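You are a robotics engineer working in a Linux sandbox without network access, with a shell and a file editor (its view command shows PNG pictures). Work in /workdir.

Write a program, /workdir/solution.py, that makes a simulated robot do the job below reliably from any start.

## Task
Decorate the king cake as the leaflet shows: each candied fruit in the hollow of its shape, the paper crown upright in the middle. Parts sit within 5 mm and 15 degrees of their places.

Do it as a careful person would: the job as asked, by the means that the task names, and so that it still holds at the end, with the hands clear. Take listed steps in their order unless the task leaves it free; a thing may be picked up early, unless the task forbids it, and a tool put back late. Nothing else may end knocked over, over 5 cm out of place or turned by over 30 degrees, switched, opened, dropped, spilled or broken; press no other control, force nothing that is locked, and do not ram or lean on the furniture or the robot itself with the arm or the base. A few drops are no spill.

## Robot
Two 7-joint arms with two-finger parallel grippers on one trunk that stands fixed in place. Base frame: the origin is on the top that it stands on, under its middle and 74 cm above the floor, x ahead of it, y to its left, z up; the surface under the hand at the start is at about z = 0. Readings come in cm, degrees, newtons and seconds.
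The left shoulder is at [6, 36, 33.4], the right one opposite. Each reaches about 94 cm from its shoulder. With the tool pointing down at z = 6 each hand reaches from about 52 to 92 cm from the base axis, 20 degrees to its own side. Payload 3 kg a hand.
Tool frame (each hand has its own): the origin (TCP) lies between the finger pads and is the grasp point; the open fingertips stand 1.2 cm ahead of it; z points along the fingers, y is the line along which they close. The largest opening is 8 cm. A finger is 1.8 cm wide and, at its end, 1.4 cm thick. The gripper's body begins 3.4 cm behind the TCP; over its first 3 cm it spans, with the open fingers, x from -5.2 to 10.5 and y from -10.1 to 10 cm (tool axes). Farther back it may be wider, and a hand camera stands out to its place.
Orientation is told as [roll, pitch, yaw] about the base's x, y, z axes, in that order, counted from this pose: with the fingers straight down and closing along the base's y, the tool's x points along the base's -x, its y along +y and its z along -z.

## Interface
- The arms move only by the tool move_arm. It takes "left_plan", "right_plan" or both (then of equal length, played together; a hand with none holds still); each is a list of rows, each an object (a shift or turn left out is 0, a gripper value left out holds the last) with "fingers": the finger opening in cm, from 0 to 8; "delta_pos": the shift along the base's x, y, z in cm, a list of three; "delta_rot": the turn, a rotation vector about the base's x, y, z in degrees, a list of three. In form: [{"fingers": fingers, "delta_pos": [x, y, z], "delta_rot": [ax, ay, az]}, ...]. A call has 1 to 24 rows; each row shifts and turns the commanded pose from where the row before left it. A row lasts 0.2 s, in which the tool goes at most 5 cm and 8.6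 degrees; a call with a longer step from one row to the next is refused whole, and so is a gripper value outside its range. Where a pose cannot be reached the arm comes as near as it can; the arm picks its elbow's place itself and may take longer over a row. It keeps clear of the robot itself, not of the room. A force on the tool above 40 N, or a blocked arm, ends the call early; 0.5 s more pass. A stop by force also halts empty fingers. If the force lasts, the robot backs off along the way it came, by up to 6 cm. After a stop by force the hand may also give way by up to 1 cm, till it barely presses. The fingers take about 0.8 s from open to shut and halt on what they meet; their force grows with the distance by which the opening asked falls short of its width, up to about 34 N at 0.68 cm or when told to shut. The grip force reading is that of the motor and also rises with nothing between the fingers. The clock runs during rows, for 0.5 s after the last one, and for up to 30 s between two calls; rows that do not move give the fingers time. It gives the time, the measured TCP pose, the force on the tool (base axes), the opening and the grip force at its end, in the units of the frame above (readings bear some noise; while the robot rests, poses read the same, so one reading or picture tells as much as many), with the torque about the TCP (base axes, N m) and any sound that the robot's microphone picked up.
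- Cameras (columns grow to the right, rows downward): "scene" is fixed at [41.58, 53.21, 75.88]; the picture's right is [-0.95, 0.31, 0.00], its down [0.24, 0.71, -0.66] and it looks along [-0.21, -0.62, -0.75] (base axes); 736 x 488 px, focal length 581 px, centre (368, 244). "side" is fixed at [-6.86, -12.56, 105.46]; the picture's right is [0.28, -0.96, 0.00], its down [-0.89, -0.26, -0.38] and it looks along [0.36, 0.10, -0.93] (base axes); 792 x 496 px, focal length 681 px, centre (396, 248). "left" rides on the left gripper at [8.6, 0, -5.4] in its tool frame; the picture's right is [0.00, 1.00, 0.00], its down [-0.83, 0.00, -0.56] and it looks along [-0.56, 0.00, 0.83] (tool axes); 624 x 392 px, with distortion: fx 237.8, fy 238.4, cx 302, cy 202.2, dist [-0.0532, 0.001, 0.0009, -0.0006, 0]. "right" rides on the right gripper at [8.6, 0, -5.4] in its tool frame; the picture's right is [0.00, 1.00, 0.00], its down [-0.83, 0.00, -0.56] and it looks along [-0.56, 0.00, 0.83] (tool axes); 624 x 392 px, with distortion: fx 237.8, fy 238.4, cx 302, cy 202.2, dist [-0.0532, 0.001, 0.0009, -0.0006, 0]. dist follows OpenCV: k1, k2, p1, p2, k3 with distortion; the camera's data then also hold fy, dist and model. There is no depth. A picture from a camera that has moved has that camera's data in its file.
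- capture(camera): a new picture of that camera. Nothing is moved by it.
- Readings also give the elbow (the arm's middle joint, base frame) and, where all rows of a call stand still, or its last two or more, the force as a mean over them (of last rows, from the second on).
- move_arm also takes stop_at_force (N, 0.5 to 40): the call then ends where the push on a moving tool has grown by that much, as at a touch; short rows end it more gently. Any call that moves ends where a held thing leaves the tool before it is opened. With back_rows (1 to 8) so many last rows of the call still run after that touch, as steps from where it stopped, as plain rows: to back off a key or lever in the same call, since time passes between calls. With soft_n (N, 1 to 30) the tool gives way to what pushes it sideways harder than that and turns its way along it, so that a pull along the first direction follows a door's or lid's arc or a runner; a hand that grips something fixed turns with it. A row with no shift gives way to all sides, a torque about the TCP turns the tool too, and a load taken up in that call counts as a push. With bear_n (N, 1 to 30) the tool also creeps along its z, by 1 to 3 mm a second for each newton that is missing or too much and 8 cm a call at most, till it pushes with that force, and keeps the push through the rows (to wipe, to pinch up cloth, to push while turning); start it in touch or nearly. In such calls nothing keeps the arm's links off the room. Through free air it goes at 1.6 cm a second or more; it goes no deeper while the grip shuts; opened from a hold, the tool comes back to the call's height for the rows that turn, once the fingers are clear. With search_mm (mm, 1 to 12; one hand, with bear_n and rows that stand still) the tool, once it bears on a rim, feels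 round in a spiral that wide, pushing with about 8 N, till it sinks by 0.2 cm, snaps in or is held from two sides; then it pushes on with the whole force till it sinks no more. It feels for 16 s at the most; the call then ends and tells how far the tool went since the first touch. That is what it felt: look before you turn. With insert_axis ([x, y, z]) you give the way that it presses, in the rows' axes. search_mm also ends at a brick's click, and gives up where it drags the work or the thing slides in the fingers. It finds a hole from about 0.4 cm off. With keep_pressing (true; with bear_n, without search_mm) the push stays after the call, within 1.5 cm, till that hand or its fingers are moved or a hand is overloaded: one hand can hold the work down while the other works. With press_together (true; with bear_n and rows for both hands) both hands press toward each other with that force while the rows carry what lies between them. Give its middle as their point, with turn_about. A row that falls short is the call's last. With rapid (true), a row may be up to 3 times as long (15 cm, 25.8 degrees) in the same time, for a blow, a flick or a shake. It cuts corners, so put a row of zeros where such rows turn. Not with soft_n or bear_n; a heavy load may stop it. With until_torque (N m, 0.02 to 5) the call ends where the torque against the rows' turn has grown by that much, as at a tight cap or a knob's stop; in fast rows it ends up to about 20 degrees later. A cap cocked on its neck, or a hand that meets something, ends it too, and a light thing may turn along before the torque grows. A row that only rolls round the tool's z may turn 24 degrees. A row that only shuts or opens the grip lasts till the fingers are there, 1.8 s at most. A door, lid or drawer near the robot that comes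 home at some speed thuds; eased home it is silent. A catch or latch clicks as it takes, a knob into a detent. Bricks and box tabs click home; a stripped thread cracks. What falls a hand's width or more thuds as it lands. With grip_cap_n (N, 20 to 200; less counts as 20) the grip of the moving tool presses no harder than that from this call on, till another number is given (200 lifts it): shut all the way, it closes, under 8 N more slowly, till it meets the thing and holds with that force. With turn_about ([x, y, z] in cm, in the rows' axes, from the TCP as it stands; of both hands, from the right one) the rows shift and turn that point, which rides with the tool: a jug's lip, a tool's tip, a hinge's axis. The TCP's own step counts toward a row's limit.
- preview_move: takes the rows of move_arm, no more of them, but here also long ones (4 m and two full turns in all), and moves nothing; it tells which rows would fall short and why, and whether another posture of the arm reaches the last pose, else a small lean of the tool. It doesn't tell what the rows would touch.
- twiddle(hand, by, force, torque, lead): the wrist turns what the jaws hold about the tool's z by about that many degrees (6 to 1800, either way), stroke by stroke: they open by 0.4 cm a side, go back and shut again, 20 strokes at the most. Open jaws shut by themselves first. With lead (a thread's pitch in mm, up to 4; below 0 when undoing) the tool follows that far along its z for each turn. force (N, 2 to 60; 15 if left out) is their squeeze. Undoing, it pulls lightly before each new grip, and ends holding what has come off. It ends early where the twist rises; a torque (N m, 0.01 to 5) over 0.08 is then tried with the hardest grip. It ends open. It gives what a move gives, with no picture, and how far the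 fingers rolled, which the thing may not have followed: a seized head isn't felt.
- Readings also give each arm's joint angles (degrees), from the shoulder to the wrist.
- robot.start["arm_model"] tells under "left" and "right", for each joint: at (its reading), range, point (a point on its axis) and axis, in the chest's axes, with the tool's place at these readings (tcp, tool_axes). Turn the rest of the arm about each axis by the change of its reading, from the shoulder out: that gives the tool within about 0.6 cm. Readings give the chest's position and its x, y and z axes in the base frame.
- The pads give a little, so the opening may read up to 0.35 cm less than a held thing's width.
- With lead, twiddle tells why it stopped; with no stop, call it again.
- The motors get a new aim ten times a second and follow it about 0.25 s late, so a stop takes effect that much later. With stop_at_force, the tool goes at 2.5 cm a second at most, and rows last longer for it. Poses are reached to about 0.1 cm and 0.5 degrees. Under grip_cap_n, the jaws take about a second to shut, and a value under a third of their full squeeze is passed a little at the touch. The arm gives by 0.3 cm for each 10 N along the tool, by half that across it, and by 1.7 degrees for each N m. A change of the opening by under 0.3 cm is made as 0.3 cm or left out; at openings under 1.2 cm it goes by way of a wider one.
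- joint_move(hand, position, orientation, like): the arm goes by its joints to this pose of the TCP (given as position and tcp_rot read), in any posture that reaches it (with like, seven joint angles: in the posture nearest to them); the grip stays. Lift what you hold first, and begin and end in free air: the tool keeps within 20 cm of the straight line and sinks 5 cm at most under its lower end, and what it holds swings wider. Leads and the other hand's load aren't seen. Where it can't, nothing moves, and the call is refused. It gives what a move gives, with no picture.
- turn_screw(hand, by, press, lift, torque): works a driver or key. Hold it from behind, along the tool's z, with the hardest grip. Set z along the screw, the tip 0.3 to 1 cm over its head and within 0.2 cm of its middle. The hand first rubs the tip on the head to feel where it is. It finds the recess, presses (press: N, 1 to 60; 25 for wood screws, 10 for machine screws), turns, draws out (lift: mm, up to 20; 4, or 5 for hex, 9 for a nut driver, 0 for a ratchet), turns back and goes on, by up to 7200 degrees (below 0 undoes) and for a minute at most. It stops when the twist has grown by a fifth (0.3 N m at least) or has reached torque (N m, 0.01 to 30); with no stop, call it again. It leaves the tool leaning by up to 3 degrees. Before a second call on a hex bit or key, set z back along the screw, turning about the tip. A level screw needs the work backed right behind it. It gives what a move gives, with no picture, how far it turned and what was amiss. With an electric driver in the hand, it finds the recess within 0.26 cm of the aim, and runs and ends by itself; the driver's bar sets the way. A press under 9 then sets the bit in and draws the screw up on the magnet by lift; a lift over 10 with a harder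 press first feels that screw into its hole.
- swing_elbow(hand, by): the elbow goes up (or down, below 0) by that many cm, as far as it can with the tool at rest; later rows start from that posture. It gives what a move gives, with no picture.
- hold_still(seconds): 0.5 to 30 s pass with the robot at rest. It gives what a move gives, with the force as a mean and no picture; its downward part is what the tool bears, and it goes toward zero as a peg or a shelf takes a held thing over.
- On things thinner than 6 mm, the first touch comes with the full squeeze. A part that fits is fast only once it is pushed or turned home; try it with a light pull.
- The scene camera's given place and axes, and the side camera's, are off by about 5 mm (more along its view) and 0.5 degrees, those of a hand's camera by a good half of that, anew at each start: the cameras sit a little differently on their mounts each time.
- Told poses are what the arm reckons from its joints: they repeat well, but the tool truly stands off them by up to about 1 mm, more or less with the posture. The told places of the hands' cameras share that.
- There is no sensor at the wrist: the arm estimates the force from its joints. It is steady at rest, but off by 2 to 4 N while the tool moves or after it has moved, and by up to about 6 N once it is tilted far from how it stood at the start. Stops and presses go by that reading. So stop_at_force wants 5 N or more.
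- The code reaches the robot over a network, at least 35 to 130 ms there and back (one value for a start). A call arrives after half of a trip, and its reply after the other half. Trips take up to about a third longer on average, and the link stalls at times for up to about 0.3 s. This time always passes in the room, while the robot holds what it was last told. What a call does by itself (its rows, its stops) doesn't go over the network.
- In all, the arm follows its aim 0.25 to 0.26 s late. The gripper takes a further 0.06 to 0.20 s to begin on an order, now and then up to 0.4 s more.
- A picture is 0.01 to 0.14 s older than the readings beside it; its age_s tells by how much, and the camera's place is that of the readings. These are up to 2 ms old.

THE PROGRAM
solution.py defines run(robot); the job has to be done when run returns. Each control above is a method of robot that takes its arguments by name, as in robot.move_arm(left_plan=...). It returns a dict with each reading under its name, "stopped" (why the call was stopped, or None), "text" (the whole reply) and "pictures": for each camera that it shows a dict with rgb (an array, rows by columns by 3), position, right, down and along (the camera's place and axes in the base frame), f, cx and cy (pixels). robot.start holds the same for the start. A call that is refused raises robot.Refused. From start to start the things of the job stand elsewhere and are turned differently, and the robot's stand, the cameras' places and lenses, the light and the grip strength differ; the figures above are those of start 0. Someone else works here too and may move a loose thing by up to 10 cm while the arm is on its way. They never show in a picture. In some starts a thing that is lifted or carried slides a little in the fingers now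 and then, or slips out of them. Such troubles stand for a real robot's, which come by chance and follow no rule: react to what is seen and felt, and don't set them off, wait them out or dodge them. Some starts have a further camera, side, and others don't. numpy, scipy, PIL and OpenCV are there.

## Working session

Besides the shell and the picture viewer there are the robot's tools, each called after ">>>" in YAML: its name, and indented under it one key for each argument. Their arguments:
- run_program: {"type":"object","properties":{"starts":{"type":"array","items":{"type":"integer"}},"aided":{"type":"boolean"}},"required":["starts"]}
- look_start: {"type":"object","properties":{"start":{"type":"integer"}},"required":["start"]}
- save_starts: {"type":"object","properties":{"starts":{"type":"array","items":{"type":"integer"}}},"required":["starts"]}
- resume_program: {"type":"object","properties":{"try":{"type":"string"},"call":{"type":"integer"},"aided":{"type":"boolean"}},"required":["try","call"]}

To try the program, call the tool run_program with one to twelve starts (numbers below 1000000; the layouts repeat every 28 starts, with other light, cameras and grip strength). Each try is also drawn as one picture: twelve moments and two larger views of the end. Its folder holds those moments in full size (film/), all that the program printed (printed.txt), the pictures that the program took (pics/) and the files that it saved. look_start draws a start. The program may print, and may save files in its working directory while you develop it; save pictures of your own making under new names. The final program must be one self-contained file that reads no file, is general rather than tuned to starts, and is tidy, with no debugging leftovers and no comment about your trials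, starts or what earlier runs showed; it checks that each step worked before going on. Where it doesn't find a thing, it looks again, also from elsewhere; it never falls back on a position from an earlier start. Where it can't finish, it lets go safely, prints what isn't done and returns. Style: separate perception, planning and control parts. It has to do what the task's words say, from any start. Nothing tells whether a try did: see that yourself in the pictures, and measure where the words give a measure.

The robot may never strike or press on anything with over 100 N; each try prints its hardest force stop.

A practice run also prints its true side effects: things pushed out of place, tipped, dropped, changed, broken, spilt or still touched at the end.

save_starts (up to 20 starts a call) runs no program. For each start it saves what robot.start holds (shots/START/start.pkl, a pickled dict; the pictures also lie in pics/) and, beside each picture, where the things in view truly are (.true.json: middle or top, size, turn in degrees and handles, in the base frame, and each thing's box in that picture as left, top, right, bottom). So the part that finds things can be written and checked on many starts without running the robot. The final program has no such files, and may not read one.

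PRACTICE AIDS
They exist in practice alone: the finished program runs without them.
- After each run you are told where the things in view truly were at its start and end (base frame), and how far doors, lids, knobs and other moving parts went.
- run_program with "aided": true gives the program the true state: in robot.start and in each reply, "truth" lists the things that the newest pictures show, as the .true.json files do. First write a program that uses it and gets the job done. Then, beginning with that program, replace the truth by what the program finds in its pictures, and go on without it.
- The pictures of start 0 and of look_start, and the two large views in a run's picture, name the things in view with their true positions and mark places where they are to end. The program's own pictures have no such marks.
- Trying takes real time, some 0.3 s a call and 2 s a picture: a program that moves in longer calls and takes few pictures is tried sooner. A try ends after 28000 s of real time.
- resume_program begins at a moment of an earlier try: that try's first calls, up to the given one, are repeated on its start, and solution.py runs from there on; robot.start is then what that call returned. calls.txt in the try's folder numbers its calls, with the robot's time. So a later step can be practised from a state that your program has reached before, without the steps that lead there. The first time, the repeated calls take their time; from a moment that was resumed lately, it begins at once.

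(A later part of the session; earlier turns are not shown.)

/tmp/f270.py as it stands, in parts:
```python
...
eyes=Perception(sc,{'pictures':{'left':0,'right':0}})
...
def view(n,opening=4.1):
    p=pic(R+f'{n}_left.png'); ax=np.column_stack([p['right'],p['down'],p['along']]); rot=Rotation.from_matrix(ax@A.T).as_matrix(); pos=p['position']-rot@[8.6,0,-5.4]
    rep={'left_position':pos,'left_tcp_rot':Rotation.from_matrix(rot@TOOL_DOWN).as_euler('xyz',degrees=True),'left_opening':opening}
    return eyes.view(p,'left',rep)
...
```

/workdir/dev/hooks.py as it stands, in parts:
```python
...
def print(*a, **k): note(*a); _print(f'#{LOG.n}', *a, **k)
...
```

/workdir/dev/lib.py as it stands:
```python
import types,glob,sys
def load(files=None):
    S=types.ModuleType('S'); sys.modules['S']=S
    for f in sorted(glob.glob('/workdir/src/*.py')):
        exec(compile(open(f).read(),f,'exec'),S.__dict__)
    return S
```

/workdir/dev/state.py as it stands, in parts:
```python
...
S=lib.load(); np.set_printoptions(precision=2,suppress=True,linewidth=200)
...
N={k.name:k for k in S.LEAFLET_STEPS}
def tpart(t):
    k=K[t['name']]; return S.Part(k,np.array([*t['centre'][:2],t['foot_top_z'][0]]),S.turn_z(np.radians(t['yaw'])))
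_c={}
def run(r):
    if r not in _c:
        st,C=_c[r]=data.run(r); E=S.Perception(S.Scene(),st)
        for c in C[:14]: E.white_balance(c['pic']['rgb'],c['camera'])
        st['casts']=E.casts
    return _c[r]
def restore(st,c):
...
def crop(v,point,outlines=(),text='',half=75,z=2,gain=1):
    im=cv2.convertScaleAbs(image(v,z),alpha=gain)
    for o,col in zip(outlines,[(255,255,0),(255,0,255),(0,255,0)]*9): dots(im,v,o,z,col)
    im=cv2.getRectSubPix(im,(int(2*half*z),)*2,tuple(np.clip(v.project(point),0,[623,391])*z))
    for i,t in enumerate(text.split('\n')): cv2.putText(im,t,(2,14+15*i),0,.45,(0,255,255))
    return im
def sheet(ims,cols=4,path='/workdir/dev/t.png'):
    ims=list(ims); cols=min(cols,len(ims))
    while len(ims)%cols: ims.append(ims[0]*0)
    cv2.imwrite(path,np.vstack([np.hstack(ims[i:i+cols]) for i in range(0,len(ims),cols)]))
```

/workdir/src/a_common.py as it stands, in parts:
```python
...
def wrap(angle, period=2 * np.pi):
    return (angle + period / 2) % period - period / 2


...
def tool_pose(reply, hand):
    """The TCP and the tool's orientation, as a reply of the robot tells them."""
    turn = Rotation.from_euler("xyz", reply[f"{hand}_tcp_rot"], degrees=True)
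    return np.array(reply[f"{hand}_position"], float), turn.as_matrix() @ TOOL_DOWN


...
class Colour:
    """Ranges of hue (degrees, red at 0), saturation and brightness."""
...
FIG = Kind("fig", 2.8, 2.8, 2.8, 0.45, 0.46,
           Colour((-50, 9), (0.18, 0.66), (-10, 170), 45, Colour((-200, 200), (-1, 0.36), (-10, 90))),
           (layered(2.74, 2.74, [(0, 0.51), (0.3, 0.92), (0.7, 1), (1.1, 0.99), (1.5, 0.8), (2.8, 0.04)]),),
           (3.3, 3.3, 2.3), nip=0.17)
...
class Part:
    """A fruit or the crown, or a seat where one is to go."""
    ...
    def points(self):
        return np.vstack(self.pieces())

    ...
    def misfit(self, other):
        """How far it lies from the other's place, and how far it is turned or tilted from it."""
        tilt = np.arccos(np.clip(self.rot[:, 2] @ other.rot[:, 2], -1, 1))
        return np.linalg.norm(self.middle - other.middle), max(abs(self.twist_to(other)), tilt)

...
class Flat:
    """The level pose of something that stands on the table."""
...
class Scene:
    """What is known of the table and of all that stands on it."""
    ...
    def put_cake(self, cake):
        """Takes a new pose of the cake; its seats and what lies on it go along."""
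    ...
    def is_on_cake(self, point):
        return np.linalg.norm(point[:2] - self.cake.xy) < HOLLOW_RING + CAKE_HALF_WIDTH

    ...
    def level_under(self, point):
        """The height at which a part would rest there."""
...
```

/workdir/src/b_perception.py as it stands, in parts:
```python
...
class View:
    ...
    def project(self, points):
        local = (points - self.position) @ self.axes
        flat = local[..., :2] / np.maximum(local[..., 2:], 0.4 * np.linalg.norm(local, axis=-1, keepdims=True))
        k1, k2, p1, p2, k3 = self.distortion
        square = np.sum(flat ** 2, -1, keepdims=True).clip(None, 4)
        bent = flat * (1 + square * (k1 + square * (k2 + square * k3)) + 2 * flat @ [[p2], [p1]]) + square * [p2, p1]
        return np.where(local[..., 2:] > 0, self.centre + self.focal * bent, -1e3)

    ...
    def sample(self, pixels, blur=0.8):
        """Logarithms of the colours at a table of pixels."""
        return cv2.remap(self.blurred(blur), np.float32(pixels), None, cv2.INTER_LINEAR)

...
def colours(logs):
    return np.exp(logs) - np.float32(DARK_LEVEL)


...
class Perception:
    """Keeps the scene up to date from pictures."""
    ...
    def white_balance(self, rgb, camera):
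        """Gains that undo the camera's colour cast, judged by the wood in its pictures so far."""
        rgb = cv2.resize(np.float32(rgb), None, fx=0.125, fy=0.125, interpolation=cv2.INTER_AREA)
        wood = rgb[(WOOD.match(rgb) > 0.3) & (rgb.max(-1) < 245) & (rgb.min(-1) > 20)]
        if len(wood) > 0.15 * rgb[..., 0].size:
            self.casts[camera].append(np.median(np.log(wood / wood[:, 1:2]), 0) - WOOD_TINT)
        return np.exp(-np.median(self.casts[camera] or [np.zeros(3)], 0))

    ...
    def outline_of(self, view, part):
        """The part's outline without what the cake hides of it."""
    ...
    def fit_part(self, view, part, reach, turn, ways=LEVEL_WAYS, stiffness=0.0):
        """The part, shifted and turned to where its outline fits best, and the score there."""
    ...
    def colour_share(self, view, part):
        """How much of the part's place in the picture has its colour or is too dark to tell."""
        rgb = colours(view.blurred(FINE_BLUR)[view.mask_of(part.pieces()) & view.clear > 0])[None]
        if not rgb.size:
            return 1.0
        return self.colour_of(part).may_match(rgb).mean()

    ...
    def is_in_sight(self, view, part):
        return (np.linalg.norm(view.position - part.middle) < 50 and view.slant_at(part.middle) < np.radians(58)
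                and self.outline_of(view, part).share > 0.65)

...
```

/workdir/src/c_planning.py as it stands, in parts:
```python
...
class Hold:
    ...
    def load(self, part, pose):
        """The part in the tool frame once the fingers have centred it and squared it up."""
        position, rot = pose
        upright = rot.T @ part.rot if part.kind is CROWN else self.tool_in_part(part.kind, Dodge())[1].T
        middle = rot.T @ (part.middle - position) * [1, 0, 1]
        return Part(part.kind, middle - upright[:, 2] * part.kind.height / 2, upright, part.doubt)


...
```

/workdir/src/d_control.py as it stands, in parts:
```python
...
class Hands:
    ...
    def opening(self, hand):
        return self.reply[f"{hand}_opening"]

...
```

View /tmp/ev.png

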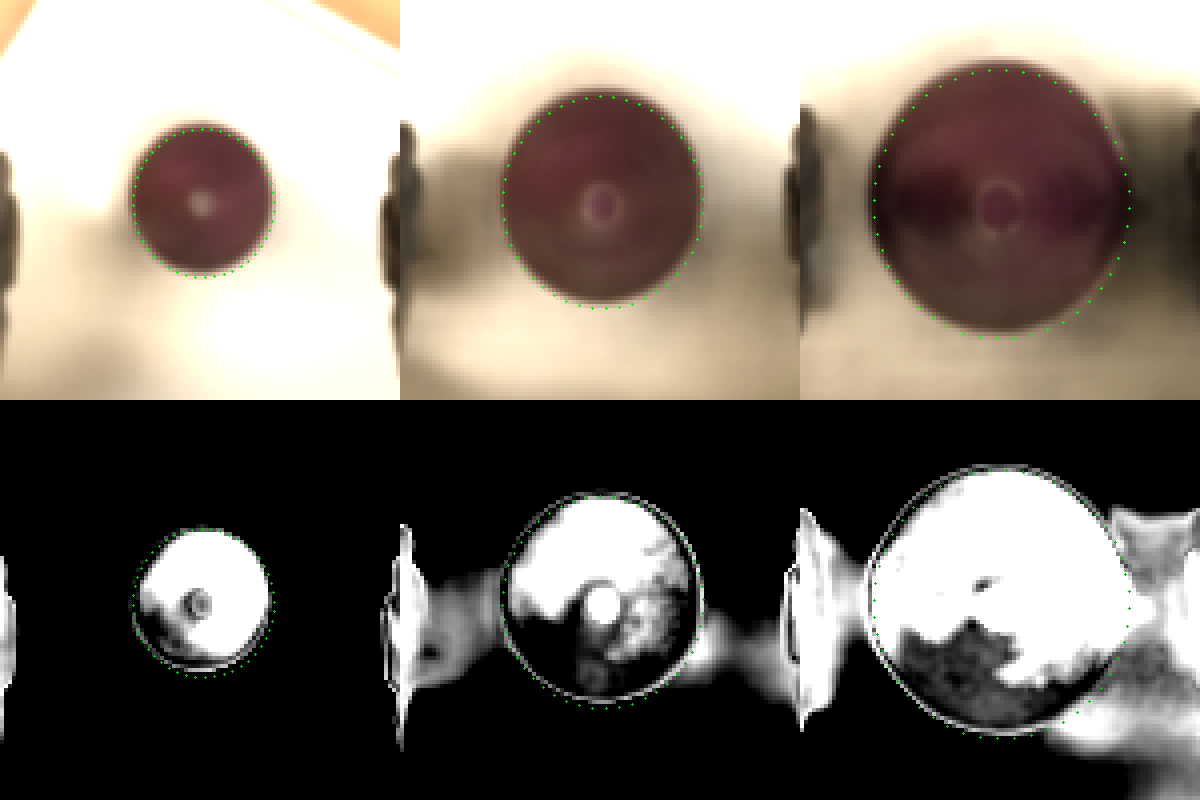

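```bash
cd /workdir && cat dev/scores.py; echo ------; cat dev/figfit.py | head -40; echo -----; cat dev/hooks.py; ls runs/*/log.pkl | sed 's/runs.//;s/_.*//' | uniq -c | tr '\n' ' '; nproc
```

```text
"""scores of true parts (and of decoy places) in the close views of aided runs"""
from state import *
import glob,collections
R=collections.defaultdict(list); ims=[]; rng=np.random.default_rng(0)
names=sorted(f.split('/')[-1] for a in sys.argv[2:] for f in glob.glob('/workdir/runs/'+a))
for r in names:
    st,C=run(r)
    for c in C:
        w=c['where'].split('/')[-1]
        if c['camera'] not in S.HANDS or not c.get('truth') or not c['scene']['cake'] or w not in('sight','set_down','aim_load'): continue
        sc,E,v=restore(st,c); tcp,Rt=S.tool_pose(c['read'],c['camera'])
        TP=[tpart(t) for t in c['truth'] if t['name'] in K and t['tilt']<10]
        for T in TP:
            if sys.argv[1] not in ('all',T.kind.name[:3]): continue
            if np.linalg.norm((T.middle-tcp)[:2])>(2.5 if w!='sight' else 9) or not E.is_in_sight(v,T): continue
            held=w=='aim_load'; tag='held' if held else 'cake' if sc.is_on_cake(T.foot) else 'loose'
            g=replace(T,foot=T.foot+np.append(rng.uniform(-.3,.3,2),0)); f,s=E.fit_part(v,g,.8,.4); cs=E.colour_share(v,f); e=np.linalg.norm(f.foot-T.foot)
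            R[T.kind.name[:6],tag].append((s,cs,e))
            if s<.25 or cs<.4 or (e>.3 and not held): ims.append(crop(v,T.middle,[E.outline_of(v,f).points],f"{r[4:]} {c['n']} {tag}\ns{s:.2f} c{cs:.2f} e{e:.2f}",gain=1.3))
        for k in S.LEAFLET_STEPS:
            if sys.argv[1] not in ('all',k.name[:3]): continue
            ghosts=[s for s in sc.seats if s.kind is k]+[S.Part(k,np.append(tcp[:2]+rng.uniform(-6,6,2),.4),np.eye(3))]
            for g in ghosts:
                if any(t.misfit(g)[0]<(3.5 if t.kind is k else 0) for t in TP) or not E.is_in_sight(v,g) or np.linalg.norm((g.foot-tcp)[:2])>9 or (g not in sc.seats and sc.is_on_cake(g.foot)): continue
                f,s=E.fit_part(v,g,.8,.4); cs=E.colour_share(v,f); R[k.name[:6],'NOT '+('cake' if g in sc.seats else 'loose')].append((s*(cs>.3),cs,0))
                if s>.17 and cs>.3: ims.append(crop(v,g.middle,[E.outline_of(v,f).points],f"NOT {k.name} {r[4:]} {c['n']}\ns{s:.2f} c{cs:.2f}",gain=1.3))
for k in sorted(R):
    a=np.array(R[k]); print(k,len(a),'score',np.percentile(a[:,0],[0,5,50,95,100]),'colour',np.percentile(a[:,1],[0,50,100]),'err',np.percentile(a[:,2],[50,95,100]))
print(len(ims))
if ims: sheet(ims[::max(1,len(ims)//15)][:15],5)
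------
import sys; sys.path.insert(0,'dev')
from state import *
T={233:[(35.8,-62.1),(27.1,-14.2),(30.3,-63.5)],232:[(39.6,-21.0),(26.8,28.0),(33.9,-20.8)],242:[(38.3,-17.1),(21.1,27.2),(32.8,-15.7)],59:[(39.2,-19.5),(21.6,23.9),(33.5,-19.6)],
70:[(31.8,-20.8),(30.2,29.0),(26.4,-22.6)],80:[(45.1,-39.4),(19.9,5.2),(39.4,-38.8)],213:[(41.1,-24.2),(16.8,18.3),(35.4,-23.9)],237:[(38.9,-45.5),(28.9,11.5),(33.7,-43.2)]}
cases=[]
for s,F in T.items():
    r='061_start%d'%s; st,C=run(r)
    for c in C:
        if 'sight' in c['stack'] and 'look_round' not in c['stack']:
            p=np.array(c['read'][c['camera']+'_position']); f=min(F,key=lambda f:np.linalg.norm(f-p[:2]))
            if np.linalg.norm(f-p[:2])<1.5: cases.append((s,c['n'],p[2],f)+at(r,c['n'])[1:])
plain=S.Perception.outline_of
for low in (-1,0.15,0.35,0.6):
    def oo(self,view,part):
        o=plain(self,view,part); return replace(o.only(o.points[:,2]>part.foot[2]+low),share=o.share)
    S.Perception.outline_of=oo; R=[]
    for s,n,z,f,sc,E,v in cases:
        a=S.Part(S.FIG,np.array([*f,0.4]),np.eye(3)); b,score=E.fit_part(v,a,1.0,0); u=(v.position-a.foot)[:2]; u/=np.linalg.norm(u)
        R.append((z,(b.foot-a.foot)[:2]@u,score))
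    R=np.array(R)
    for m in (R[:,0]>8,R[:,0]<8): print(low,m.sum(),'mean %.2f'%R[m,1].mean(),np.sort(R[m,1])[[0,1,2,-5,-4,-3,-2,-1]],'score',np.sort(R[m,2])[:2])
-----


# ---------------- development hooks (never part of the final program) ----------------
import pickle, sys, time, traceback
np.set_printoptions(precision=2, suppress=True, linewidth=200)
KINDS = {'candied orange': ORANGE, 'candied cherry': CHERRY, 'candied fig': FIG, 'candied pumpkin strip': STRIP, 'paper crown': CROWN}

class Logged:
    def __init__(s, robot):
        s.r = robot; s.start = robot.start; s.Refused = robot.Refused; s.n = 0; s.log = []; s.last = robot.start; s.truth = robot.start.get('truth'); s.notes = []
    def __getattr__(s, name):
        def call(**kw):
            stack = [f.name for f in traceback.extract_stack()[:-1] if not f.name.startswith(('<', '_'))]
            s.n += 1
            try: r = getattr(s.r, name)(**kw)
            except s.Refused as e:
                s.log.append(dict(n=s.n, name=name, kw=kw, stack=stack, refused=str(e))); raise
            if name != 'capture': s.last = r
            else: s.truth = r.get('truth')
            e = dict(n=s.n, name=name, kw=kw, stack=stack, truth=r.get('truth'), read={k: v for k, v in s.last.items() if k not in ('pictures', 'truth', 'arm_model')})
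            if name == 'capture': e['cam'] = {k: v for k, v in r['pictures'][kw['camera']].items() if k != 'rgb'}
            e['scene'] = _snap(); s.log.append(e)
            return r
        return call

def true_part(t):
    c = np.array(t['centre'], float); k = KINDS[t['name']]
    return Part(k, c - k.height / 2 * UP, turn_z(np.radians(t['yaw'])))

def _traced(cls, name, show):
    plain = getattr(cls, name)
    def f(self, *a, **k):
        r = plain(self, *a, **k); show(self, r, *a); return r
    setattr(cls, name, f)
def note(*a, **k): LOG.notes.append((LOG.n, ' '.join(str(x) for x in a)))
_print = print
def print(*a, **k): note(*a); _print(f'#{LOG.n}', *a, **k)
_traced(Job, 'choose_transfer', lambda j, t, k: note('no transfer' if t is None else f"{t.part.kind.name[:6]}{'' if t.seat in j.scene.seats else '>spot'} {t.pick.hold.hand[0]}{t.pick.hold.lean_degrees:+d}{'E' * t.pick.hold.by_ends} c{t.cost:.0f} {t.part.foot[:2]}"))
_traced(Hands, 'grip_gently', lambda h, r, hand, k, w: note(f"grip {h.opening(hand)} {h.squeeze(hand)}N"))
def _placed(j, r, hand, seat, reach, watch):
    p = j.scene.parts[-1]; note('off', p.middle - seat.middle, round(np.degrees(p.misfit(seat)[1])))
_traced(Job, 'set_down', _placed)
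_traced(Job, 'examine', lambda j, r, p: print('examined', p.kind.name, p in j.scene.parts, *[np.round(x, 2) for x in min(p.misfit(s) for s in j.scene.seats)]))
_traced(Job, 'nudge', lambda j, r, p, s: print('nudged', p.kind.name))
def _held(e, r, view, pose, load):
    if r is not load: note('held', None if r is None else r.middle - load.middle)
_traced(Perception, 'measure_held', _held)
def _survey(j, r):
    s = j.scene; note('cake', s.cake.xy, round(np.degrees(s.cake.yaw), 1), 'dishes', len(s.dishes), 'leaflet', len(s.leaflets), 'edges', np.array([s.far_edge, s.right_edge, s.left_edge]) - s.cake.xy[[0, 1, 1]], 'parts', len(s.parts), j.planner.working_hands)
_traced(Job, 'survey', _survey)
def _snap():
    s = JOB.scene
    return dict(parts=[(p.kind.name, p.foot.copy(), p.rot.copy(), p.doubt) for p in s.parts], cake=s.cake and (s.cake.xy.copy(), s.cake.yaw), dishes=[(d.xy, d.yaw) for d in s.dishes], leaflets=[(d.xy, d.yaw) for d in s.leaflets],
                edges=(s.far_edge, s.right_edge, s.left_edge), casts={k: [np.median(v, 0)] * len(v) for k, v in JOB.eyes.casts.items() if v}, corr={k: v.copy() for k, v in JOB.eyes.corrections.items()}, loads={h: (p.kind.name, p.foot.copy(), p.rot.copy()) for h, p in JOB.loads.items()})

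def run(robot):
    global LOG, JOB
    LOG = Logged(robot); t0 = time.process_time()
    JOB = Job(LOG)
    try: JOB.run()
    except Exception: traceback.print_exc(file=sys.stdout)
    finally:
        print('pics', sum(e['name'] == 'capture' for e in LOG.log), 'cpu', round(time.process_time() - t0), 'sim', LOG.last['time_s'])
        pickle.dump(dict(log=LOG.log, notes=LOG.notes, end=_snap(), start={k: v for k, v in robot.start.items() if k != 'pictures'}), open('log.pkl', 'wb'))
      1 003       1 004       3 005       2 009       1 012       4 013       4 014       1 015       1 016       1 017       1 018       6 021       1 022       1 023       8 029       1 030       1 031      12 032      12 034       1 036       2 037       3 039       2 044       4 046       3 047       3 048      12 049       8 061      10 062 2
```

```bash
cd /workdir && cat dev/state.py
```

```text
import sys,time,pickle; sys.path.insert(0,'/workdir/dev')
import lib,data,cv2,numpy as np
from dataclasses import replace
S=lib.load(); np.set_printoptions(precision=2,suppress=True,linewidth=200)
K={'candied orange':S.ORANGE,'candied cherry':S.CHERRY,'candied fig':S.FIG,'candied pumpkin strip':S.STRIP,'paper crown':S.CROWN}
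N={k.name:k for k in S.LEAFLET_STEPS}
def tpart(t):
    k=K[t['name']]; return S.Part(k,np.array([*t['centre'][:2],t['foot_top_z'][0]]),S.turn_z(np.radians(t['yaw'])))
_c={}
def run(r):
    if r not in _c:
        st,C=_c[r]=data.run(r); E=S.Perception(S.Scene(),st)
        for c in C[:14]: E.white_balance(c['pic']['rgb'],c['camera'])
        st['casts']=E.casts
    return _c[r]
def restore(st,c):
    s=c['scene']; sc=S.Scene()
    if s['cake']: sc.put_cake(S.Flat(*s['cake']))
    sc.parts=[S.Part(N[n],f.copy(),R.copy(),d) for n,f,R,d in s['parts']]; sc.dishes=[S.Flat(*d) for d in s['dishes']]; sc.leaflets=[S.Flat(*d) for d in s['leaflets']]
    sc.far_edge,sc.right_edge,sc.left_edge=s['edges']; E=S.Perception(sc,st)
    for k,v in s['corr'].items(): E.corrections[k][:]=v
    if 'casts' in s: E.casts.update({k:list(v) for k,v in s['casts'].items()})
    elif 'casts' in st: E.casts={k:list(v) for k,v in st['casts'].items()}
    E.loads={h:S.Part(N[n],f,R) for h,(n,f,R) in s['loads'].items()}
    return sc,E,(E.view(c['pic'],c['camera'],c['read']) if 'pic' in c else None)
def at(r,n):
    st,C=run(r); c=next(c for c in C if c['n']>=n); return (c,)+restore(st,c)
def image(v,z=1.): return cv2.resize(np.uint8(S.colours(v.logs[0])+.5)[:,:,::-1].copy(),None,fx=z,fy=z,interpolation=cv2.INTER_CUBIC)
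def dots(im,v,P,z=1.,col=(255,255,0)):
    for u in v.project(P): cv2.circle(im,tuple(np.int32((u+.5)*z)),1,col,-1)
def crop(v,point,outlines=(),text='',half=75,z=2,gain=1):
    im=cv2.convertScaleAbs(image(v,z),alpha=gain)
    for o,col in zip(outlines,[(255,255,0),(255,0,255),(0,255,0)]*9): dots(im,v,o,z,col)
    im=cv2.getRectSubPix(im,(int(2*half*z),)*2,tuple(np.clip(v.project(point),0,[623,391])*z))
    for i,t in enumerate(text.split('\n')): cv2.putText(im,t,(2,14+15*i),0,.45,(0,255,255))
    return im
def sheet(ims,cols=4,path='/workdir/dev/t.png'):
    ims=list(ims); cols=min(cols,len(ims))
    while len(ims)%cols: ims.append(ims[0]*0)
    cv2.imwrite(path,np.vstack([np.hstack(ims[i:i+cols]) for i in range(0,len(ims),cols)]))
```

```bash
cd /workdir && cat > dev/sheen.py <<'E'
"""outline scores of known parts and of empty places, for candidate fig colours"""
import sys; sys.path.insert(0,'/workdir/dev')
from state import *
import state,glob,collections
C_=S.Colour
class Either:
    def __init__(s,*c): s.c=c
    def match(s,rgb): return np.max([c.match(rgb) for c in s.c],0)
old=S.FIG.colour
CANDS={'old':old,
 'wide':replace(old,sheen=C_((-200,200),(-1,0.52),(-10,80))),
 'brown20':replace(old,sheen=Either(old.sheen,C_((-50,20),(0.18,0.6),(-10,90)))),
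 'brown25':replace(old,sheen=Either(old.sheen,C_((-50,25),(0.18,0.56),(-10,85))))}
R=[]; rng=np.random.default_rng(0)
for r in sorted(f.split('/')[-2] for a in sys.argv[2:] for f in glob.glob('/workdir/runs/'+a+'/log.pkl')):
    st,C=run(r)
    for c,nx in zip(C,C[1:]):
        w=c['where'].split('/')[-1]
        if c['camera'] not in S.HANDS or not c['scene']['cake'] or w not in('sight','set_down','pick_up'): continue
        sc,E,v=restore(st,c); tcp,_=S.tool_pose(c['read'],c['camera'])
        parts=[S.Part(N[n],f,Rr,d) for n,f,Rr,d in nx['scene']['parts']]
        jobs=[(p,w) for p in parts if np.linalg.norm((p.middle-tcp)[:2])<1.5 and w!='pick_up']
        if rng.random()<0.3:
            gs=[s for s in sc.seats if s.kind is S.FIG]+[S.Part(S.FIG,np.append(tcp[:2]+rng.uniform(-3,3,2),0),np.eye(3))]
            gs[-1].foot[2]=sc.level_under(gs[-1].foot)
            jobs+=[(g,'NOT '+('seat' if g in sc.seats else 'cake' if sc.is_on_cake(g.foot) else 'dish' if g.foot[2] else 'wood')) for g in gs
                   if np.linalg.norm((g.foot-tcp)[:2])<9 and all(p.misfit(g)[0]>3.5 for p in parts+sc.parts) and E.is_in_sight(v,g) and not any(l.kind is S.FIG for l in E.loads.values())]
        for p,tag in jobs:
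            for name,col in (CANDS.items() if p.kind is S.FIG else [('old',old)]):
                object.__setattr__(S.FIG,'colour',col)
                f,s=E.fit_part(v,p,.8,.4); R.append((p.kind.name[:6],tag,name,r,c['n'],s,E.colour_share(v,f),f.misfit(p)[0]))
    state._c.clear()
pickle.dump(R,open(sys.argv[1],'wb'))
E
(timeout 560 python3 dev/sheen.py /tmp/s1.pkl '061_*' '062_*' '046_*' '047_*' > /tmp/s1.txt 2>&1 &  timeout 560 python3 dev/sheen.py /tmp/s2.pkl '049_*' '034_*' > /tmp/s2.txt 2>&1; wait); tail -3 /tmp/s1.txt /tmp/s2.txt
cat > /tmp/rep.py <<'E'
import pickle,collections,numpy as np
np.set_printoptions(precision=2,suppress=True)
R=sum((pickle.load(open(f'/tmp/s{i}.pkl','rb')) for i in (1,2)),[]); G=collections.defaultdict(list)
for x in R: G[x[:3]].append(x[5:])
for k in sorted(G):
    a=np.array(G[k])
    if 'NOT' in k[1]: print(k,len(a),'score',np.percentile(a[:,0],[50,95,100]),'col',np.percentile(a[:,1],[50,95,100]),'there',(a[:,1]>.3).sum(),'pass',((a[:,0]>.24)&(a[:,1]>.3)).sum())
    else: print(k,len(a),'score',np.percentile(a[:,0],[0,1,5,50]),'col',np.percentile(a[:,1],[0,5,50]),'err',np.percentile(a[:,2],[50,95,100]))
E
python3 /tmp/rep.py
```

```text
tail: option used in invalid context -- 3
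Traceback (most recent call last):
  File "/tmp/rep.py", line 3, in <module>
    R=sum((pickle.load(open(f'/tmp/s{i}.pkl','rb')) for i in (1,2)),[]); G=collections.defaultdict(list)
  File "/tmp/rep.py", line 3, in <genexpr>
    R=sum((pickle.load(open(f'/tmp/s{i}.pkl','rb')) for i in (1,2)),[]); G=collections.defaultdict(list)
                       ~~~~^^^^^^^^^^^^^^^^^^^^^^^
FileNotFoundError: [Errno 2] No such file or directory: '/tmp/s1.pkl'
```

```bash
cd /workdir && tail -n 6 /tmp/s1.txt; tail -n 6 /tmp/s2.txt; for r in 032 034 039 046 047 048 049 061 062; do echo -n "$r:$(ls runs/${r}_*/pics/*.png 2>/dev/null | wc -l) "; done; df -h /workdir | tail -n 1
```

```text
    st,C=_c[r]=data.run(r); E=S.Perception(S.Scene(),st)
               ~~~~~~~~^^^
  File "/workdir/dev/data.py", line 8, in run
    if not st['pictures']: st['pictures']=run.base['pictures']  # resumed
                                          ^^^^^^^^
AttributeError: 'function' object has no attribute 'base'
    st,C=_c[r]=data.run(r); E=S.Perception(S.Scene(),st)
               ~~~~~~~~^^^
  File "/workdir/dev/data.py", line 8, in run
    if not st['pictures']: st['pictures']=run.base['pictures']  # resumed
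                                          ^^^^^^^^
AttributeError: 'function' object has no attribute 'base'
032:0 034:0 039:0 046:0 047:0 048:0 049:0 061:953 062:1146 /dev/vda        252G  3.9G   78G   5% /
```

```bash
cd /workdir && (timeout 560 python3 dev/sheen.py /tmp/s1.pkl '061_*' > /tmp/s1.txt 2>&1 &  timeout 560 python3 dev/sheen.py /tmp/s2.pkl '062_*' > /tmp/s2.txt 2>&1; wait); tail -qn 3 /tmp/s1.txt /tmp/s2.txt; python3 /tmp/rep.py
cat > /tmp/f270c.py <<'E'
import sys; sys.path.insert(0,'/tmp')
from f270 import *
class Either:
    def __init__(s,*c): s.c=c
    def match(s,rgb): return np.max([c.match(rgb) for c in s.c],0)
old=FIG.colour; C_=Colour
CANDS={'old':old,
 'wide':replace(old,sheen=C_((-200,200),(-1,0.52),(-10,80))),
 'brown20':replace(old,sheen=Either(old.sheen,C_((-50,20),(0.18,0.6),(-10,90)))),
 'brown25':replace(old,sheen=Either(old.sheen,C_((-50,25),(0.18,0.56),(-10,85))))}
for n,c in CANDS.items():
    object.__setattr__(FIG,'colour',c)
    print(n,[round(eyes.fit_part(view(b),Part(FIG,np.array([21.0,27.4,0.4]),np.eye(3)),0.8,0.4)[1],2) for b in (233,235,243,239)])
E
python3 /tmp/f270c.py
```

```text
('cherry', 'set_down', 'old') 54 score [0.44 0.44 0.49 0.61] col [0.79 0.86 0.93] err [0.01 0.05 0.09]
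('cherry', 'sight', 'old') 111 score [0.45 0.52 0.61 0.72] col [0.76 0.79 0.87] err [0.03 0.08 0.16]
('fig', 'NOT cake', 'brown20') 3 score [0.05 0.3  0.33] col [0.04 0.42 0.46] there 1 pass 1
('fig', 'NOT cake', 'brown25') 3 score [0.05 0.3  0.33] col [0.04 0.42 0.46] there 1 pass 1
('fig', 'NOT cake', 'old') 3 score [0.05 0.3  0.33] col [0.04 0.42 0.46] there 1 pass 1
('fig', 'NOT cake', 'wide') 3 score [0.05 0.3  0.33] col [0.02 0.42 0.46] there 1 pass 1
('fig', 'NOT dish', 'brown20') 44 score [0.   0.1  0.14] col [0.   0.18 0.32] there 1 pass 0
('fig', 'NOT dish', 'brown25') 44 score [0.   0.1  0.14] col [0.   0.19 0.32] there 1 pass 0
('fig', 'NOT dish', 'old') 44 score [0.   0.1  0.14] col [0.   0.18 0.32] there 1 pass 0
('fig', 'NOT dish', 'wide') 44 score [0.   0.09 0.13] col [0.   0.13 0.15] there 0 pass 0
('fig', 'NOT seat', 'brown20') 22 score [0.01 0.06 0.07] col [0.   0.05 0.08] there 0 pass 0
('fig', 'NOT seat', 'brown25') 22 score [0.01 0.03 0.06] col [0.   0.05 0.05] there 0 pass 0
('fig', 'NOT seat', 'old') 22 score [0.   0.03 0.06] col [0.   0.02 0.05] there 0 pass 0
('fig', 'NOT seat', 'wide') 22 score [0.01 0.06 0.07] col [0.   0.05 0.07] there 0 pass 0
('fig', 'NOT wood', 'brown20') 11 score [0.   0.1  0.11] col [0.   0.36 0.46] there 1 pass 0
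('fig', 'NOT wood', 'brown25') 11 score [0.   0.1  0.11] col [0.   0.36 0.46] there 1 pass 0
('fig', 'NOT wood', 'old') 11 score [0.   0.1  0.11] col [0.   0.36 0.46] there 1 pass 0
('fig', 'NOT wood', 'wide') 11 score [0.   0.1  0.11] col [0.   0.36 0.46] there 1 pass 0
('fig', 'set_down', 'brown20') 50 score [0.38 0.38 0.38 0.46] col [0.81 0.84 0.94] err [0.04 0.23 0.28]
('fig', 'set_down', 'brown25') 50 score [0.36 0.36 0.37 0.46] col [0.79 0.81 0.93] err [0.05 0.18 0.32]
('fig', 'set_down', 'old') 50 score [0.29 0.32 0.35 0.45] col [0.73 0.77 0.91] err [0.04 0.1  0.13]
('fig', 'set_down', 'wide') 50 score [0.34 0.34 0.35 0.46] col [0.76 0.79 0.92] err [0.04 0.15 0.31]
('fig', 'sight', 'brown20') 108 score [0.42 0.44 0.5  0.62] col [0.8  0.88 0.96] err [0.05 0.17 0.3 ]
('fig', 'sight', 'brown25') 108 score [0.43 0.47 0.53 0.63] col [0.81 0.91 0.97] err [0.05 0.16 0.32]
('fig', 'sight', 'old') 108 score [0.3  0.33 0.41 0.54] col [0.67 0.74 0.92] err [0.05 0.12 0.22]
('fig', 'sight', 'wide') 108 score [0.39 0.51 0.53 0.62] col [0.77 0.89 0.96] err [0.05 0.12 0.32]
('orange', 'set_down', 'old') 52 score [0.43 0.43 0.44 0.59] col [0.74 0.78 0.96] err [0.04 0.1  0.38]
('orange', 'sight', 'old') 114 score [0.52 0.53 0.58 0.69] col [0.79 0.88 0.98] err [0.   0.06 0.07]
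('paper ', 'set_down', 'old') 15 score [0.33 0.34 0.37 0.49] col [0.84 0.85 0.94] err [0.02 0.07 0.07]
('paper ', 'sight', 'old') 47 score [0.48 0.48 0.5  0.55] col [0.54 0.79 0.99] err [0.04 0.11 0.13]
('pumpki', 'set_down', 'old') 51 score [0.52 0.53 0.55 0.61] col [0.7  0.91 0.98] err [0.   0.06 0.08]
('pumpki', 'sight', 'old') 112 score [0.53 0.55 0.58 0.65] col [0.67 0.92 0.98] err [0.03 0.08 0.11]
old [np.float32(0.4), np.float32(0.25), np.float32(0.26), np.float32(0.55)]
wide [np.float32(0.67), np.float32(0.65), np.float32(0.63), np.float32(0.71)]
brown20 [np.float32(0.7), np.float32(0.61), np.float32(0.64), np.float32(0.73)]
brown25 [np.float32(0.7), np.float32(0.67), np.float32(0.66), np.float32(0.73)]
```

```bash
cd /workdir && cat > /tmp/v.py <<'E'
import sys; sys.path.insert(0,'/workdir/dev')
from state import *
R=sum((pickle.load(open(f'/tmp/s{i}.pkl','rb')) for i in (1,2)),[])
bad=[x for x in R if x[0]=='fig' and x[2]=='wide' and (('NOT' not in x[1] and x[7]>0.15) or (x[1]=='NOT cake' and x[5]>.24))]
old=S.FIG.colour; wide=replace(old,sheen=S.Colour((-200,200),(-1,0.52),(-10,80))); ims=[]
for x in bad:
    st,C=run(x[3]); i=next(i for i,c in enumerate(C) if c['n']==x[4]); c=C[i]; sc,E,v=restore(st,c); tcp,_=S.tool_pose(c['read'],c['camera'])
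    p=min((S.Part(N[n],f,Rr,d) for n,f,Rr,d in C[i+1]['scene']['parts'] if n=='fig'),key=lambda p:np.linalg.norm((p.foot-tcp)[:2]))
    if 'NOT' in x[1]: ims.append(crop(v,tcp,[],f'NOT {x[3][9:]} {x[4]}',half=150,z=1,gain=1.6)); continue
    o=[]
    for col in (old,wide):
        object.__setattr__(S.FIG,'colour',col); o.append(E.outline_of(v,E.fit_part(v,p,.8,.4)[0]).points)
    ims.append(crop(v,p.middle,o,f'{x[3][9:]} {x[4]} {x[1]} e{x[7]:.2f}',half=50,z=3,gain=1.6))
print(len(ims)); sheet(ims[:10],5)
E
python3 /tmp/v.py
```

```text
9
```

View /workdir/dev/t.png

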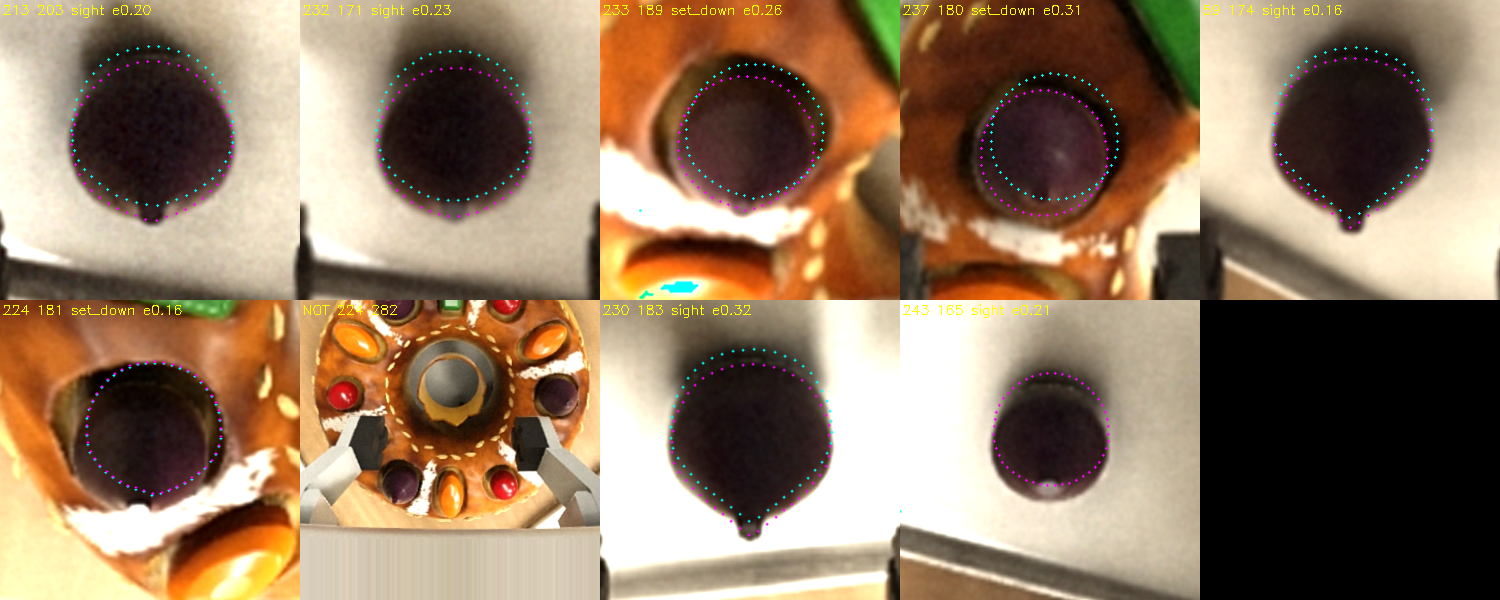

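```bash
cd /workdir && ls shots | wc -l; ls shots/5 shots/5/pics; python3 - <<'E'
import json,glob
for s in range(28):
    names={}
    for f in glob.glob(f'/workdir/shots/{s}/**/*.true.json',recursive=True):
        d=json.load(open(f)); d=d if isinstance(d,list) else d.get('things',d)
        for t in d: names[(t['name'],tuple(t['centre']))]=t
    print(s,sum('candied' in n or 'crown' in n for n,_ in names),sum('cake' in n for n,_ in names),end='; ')
print(t)
E
```

```text
28
shots/5:
pics
start.pkl

shots/5/pics:
000_left.json
000_left.png
000_left.true.json
000_right.json
000_right.png
000_right.true.json
000_scene.json
000_scene.png
000_scene.true.json
000_side.json
000_side.png
000_side.true.json
0 13 1; 1 13 1; 2 13 1; 3 13 0; 4 13 0; 5 13 1; 6 13 0; 7 13 1; 8 13 0; 9 13 1; 10 13 0; 11 13 0; 12 13 1; 13 13 0; 14 13 0; 15 13 0; 16 13 1; 17 13 1; 18 13 1; 19 13 0; 20 13 1; 21 13 0; 22 13 1; 23 13 0; 24 13 1; 25 13 1; 26 13 0; 27 13 0; {'name': 'fruit dish', 'centre': [29.4, -27.7, 0.6], 'size': [16.0, 21.0, 1.2], 'yaw': -99.0, 'tilt': 0, 'foot_top_z': [0.0, 1.2]}
```

```bash
cd /workdir && cat > dev/sheen2.py <<'E'
"""fits on the pictures of final-build runs against the layouts' true places"""
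import sys; sys.path.insert(0,'/workdir/dev')
from state import *
import glob,json
from scipy.spatial.transform import Rotation
old=replace(S.FIG.colour,sheen=S.Colour((-200,200),(-1,0.36),(-10,90)))
CANDS={'old':old,'wide':replace(old,sheen=S.Colour((-200,200),(-1,0.52),(-10,80))),'wide90':replace(old,sheen=S.Colour((-200,200),(-1,0.5),(-10,90)))}
A=np.array([[0,1,0],[-0.8290,0,-0.5592],[-0.5592,0,0.8290]]).T
def pic(f):
    d=json.load(open(f[:-4]+'.json')); d={k:(np.array(v) if isinstance(v,list) else v) for k,v in d.items()}; d['rgb']=cv2.imread(f)[:,:,::-1].copy(); return d
CAKE={247:(28.7,-3),248:(33.7,-18),249:(33.7,-8),252:(33.7,-8),253:(33.7,-8),254:(33.7,7),261:(33.7,-38),263:(33.7,-38),265:(33.7,-18),269:(33.7,-3),270:(28.7,7),271:(28.7,7)}
R=[]
for d in sorted(glob.glob('/workdir/runs/'+sys.argv[2])):
    s=int(d.split('start')[1]); T={}
    for f in glob.glob(f'/workdir/shots/{s%28}/pics/*.true.json'):
        j=json.load(open(f))
        for t in (j if isinstance(j,list) else j['things']): T[t['name'],tuple(t['centre'])]=t
    sc=S.Scene(); sc.put_cake(S.Flat(np.array(CAKE.get(s,(33.7,2)),float),0.)); sc.dishes=[S.Flat(np.array(t['centre'][:2]),np.radians(t['yaw']+90)) for t in T.values() if 'dish' in t['name']]
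    P=[tpart(t) for t in T.values() if t['name'] in K]; E=S.Perception(sc,{'pictures':{'left':0,'right':0}}); figs_begun=False
    for f in sorted(glob.glob(d+'/pics/*_left.png')+glob.glob(d+'/pics/*_right.png')):
        h=f.split('_')[-1][:-4]; p=pic(f); ax=np.column_stack([p['right'],p['down'],p['along']]); rot=Rotation.from_matrix(ax@A.T).as_matrix(); tcp=p['position']-rot@[8.6,0,-5.4]
        near=[q for q in P if np.linalg.norm((q.foot-tcp)[:2])<1.5 and tcp[2]<14]
        v=E.view(p,h,{h+'_position':tcp,h+'_tcp_rot':Rotation.from_matrix(rot@S.TOOL_DOWN).as_euler('xyz',degrees=True),h+'_opening':near[0].kind.width+1.3 if near else 2.0})
        jobs=[]
        if near:
            q=near[0]; figs_begun|=q.kind is S.FIG
            if tcp[2]<q.foot[2]+q.kind.grip_level+2.2: P.remove(q)
            else: jobs=[(q,'sight')]
        elif not figs_begun: jobs=[(g,'NOT seat') for g in sc.seats if g.kind is S.FIG and E.is_in_sight(v,g) and np.linalg.norm(v.position-g.foot)<30]
        for q,tag in jobs:
            for name,col in (CANDS.items() if q.kind is S.FIG else [('old',old)]):
                object.__setattr__(S.FIG,'colour',col)
                g,score=E.fit_part(v,q,.8,.4); R.append((q.kind.name[:6],tag,name,s,f.split('/')[-1],score,E.colour_share(v,g),g.misfit(q)[0]))
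pickle.dump(R,open(sys.argv[1],'wb'))
E
(timeout 570 python3 dev/sheen2.py /tmp/s1.pkl '063_*' > /tmp/s1.txt 2>&1 &  timeout 570 python3 dev/sheen2.py /tmp/s2.pkl '064_*' > /tmp/s2.txt 2>&1; wait); tail -qn 3 /tmp/s1.txt /tmp/s2.txt; python3 /tmp/rep.py
```

```text
('cherry', 'sight', 'old') 144 score [0.33 0.36 0.49 0.7 ] col [0.6  0.74 0.86] err [0.26 0.56 0.76]
('fig', 'NOT seat', 'old') 928 score [0.   0.05 0.31] col [0.   0.05 0.87] there 4 pass 1
('fig', 'NOT seat', 'wide') 928 score [0.   0.06 0.32] col [0.   0.06 0.92] there 4 pass 3
('fig', 'NOT seat', 'wide90') 928 score [0.   0.06 0.31] col [0.   0.06 0.93] there 4 pass 2
('fig', 'sight', 'old') 164 score [0.24 0.25 0.26 0.5 ] col [0.51 0.55 0.89] err [0.27 0.55 0.76]
('fig', 'sight', 'wide') 164 score [0.39 0.43 0.48 0.61] col [0.73 0.83 0.95] err [0.23 0.53 0.66]
('fig', 'sight', 'wide90') 164 score [0.42 0.44 0.49 0.61] col [0.77 0.84 0.96] err [0.23 0.51 0.64]
('orange', 'sight', 'old') 144 score [0.55 0.56 0.61 0.68] col [0.81 0.87 0.97] err [0.29 0.51 0.71]
('paper ', 'sight', 'old') 48 score [0.03 0.2  0.43 0.54] col [0.02 0.72 0.98] err [0.28 0.5  1.04]
('pumpki', 'sight', 'old') 144 score [0.48 0.49 0.57 0.64] col [0.61 0.92 0.98] err [0.28 0.51 0.85]
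```

```bash
cd /workdir && cat > /tmp/v2.py <<'E'
import sys; sys.argv=['x','/tmp/none.pkl','zzz']
exec(open('/workdir/dev/sheen2.py').read())
R=sum((pickle.load(open(f'/tmp/s{i}.pkl','rb')) for i in (1,2)),[])
bad=sorted([x for x in R if x[0]=='cherry'],key=lambda x:x[5])[:6]+[x for x in R if x[1]=='NOT seat' and x[2]=='wide90' and x[6]>.3]
ims=[]
for x in bad:
    s=x[3]; f=glob.glob(f'/workdir/runs/06[34]_start{s}/pics/{x[4]}')[0]; h=f.split('_')[-1][:-4]; p=pic(f)
    ax=np.column_stack([p['right'],p['down'],p['along']]); rot=Rotation.from_matrix(ax@A.T).as_matrix(); tcp=p['position']-rot@[8.6,0,-5.4]
    sc=S.Scene(); sc.put_cake(S.Flat(np.array(CAKE.get(s,(33.7,2)),float),0.)); E=S.Perception(sc,{'pictures':{'left':0,'right':0}})
    for g in sorted(glob.glob(f.rsplit('/',1)[0]+f'/*_{h}.png')):
        if g<f: E.white_balance(pic(g)['rgb'],h)
    v=E.view(p,h,{h+'_position':tcp,h+'_tcp_rot':Rotation.from_matrix(rot@S.TOOL_DOWN).as_euler('xyz',degrees=True),h+'_opening':3.4})
    if x[0]=='cherry':
        q,sco=E.fit_part(v,S.Part(S.CHERRY,np.append(tcp[:2],.4),np.eye(3)),1.2,0); o=E.outline_of(v,q)
        hsv=cv2.cvtColor(np.maximum(S.colours(v.sample((v.project(o.points)-2.1*o.normals)[None])),0),cv2.COLOR_RGB2HSV)[0]; hsv[:,0]=S.wrap(hsv[:,0],360)
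        print(s,x[4],round(sco,2),np.percentile(hsv,[10,50,90],axis=0).round(2).T.tolist()); ims.append(crop(v,q.middle,[o.points],f'{s} {x[5]:.2f}',half=50,z=3))
    else: ims.append(crop(v,tcp,[g.points() for g in sc.seats if g.kind is S.FIG],f'NOT {s} {x[5]:.2f}',half=200,z=.75))
sheet(ims,5)
E
python3 /tmp/v2.py
```

```text
262 276_left.png 0.33 [[6.76, 9.43, 16.9], [0.46, 0.71, 0.85], [26.06, 55.0, 89.06]]
252 249_right.png 0.35 [[4.98, 8.64, 11.54], [0.53, 0.64, 0.71], [31.78, 68.64, 121.25]]
261 282_right.png 0.38 [[5.43, 8.56, 14.23], [0.49, 0.69, 0.73], [49.22, 93.28, 115.15]]
253 263_right.png 0.41 [[2.44, 4.49, 6.22], [0.54, 0.62, 0.76], [100.65, 134.12, 169.72]]
249 236_right.png 0.41 [[5.93, 8.29, 11.79], [0.56, 0.68, 0.76], [30.22, 56.34, 100.56]]
249 274_right.png 0.42 [[3.58, 6.5, 8.32], [0.52, 0.66, 0.8], [72.31, 110.57, 157.39]]
```

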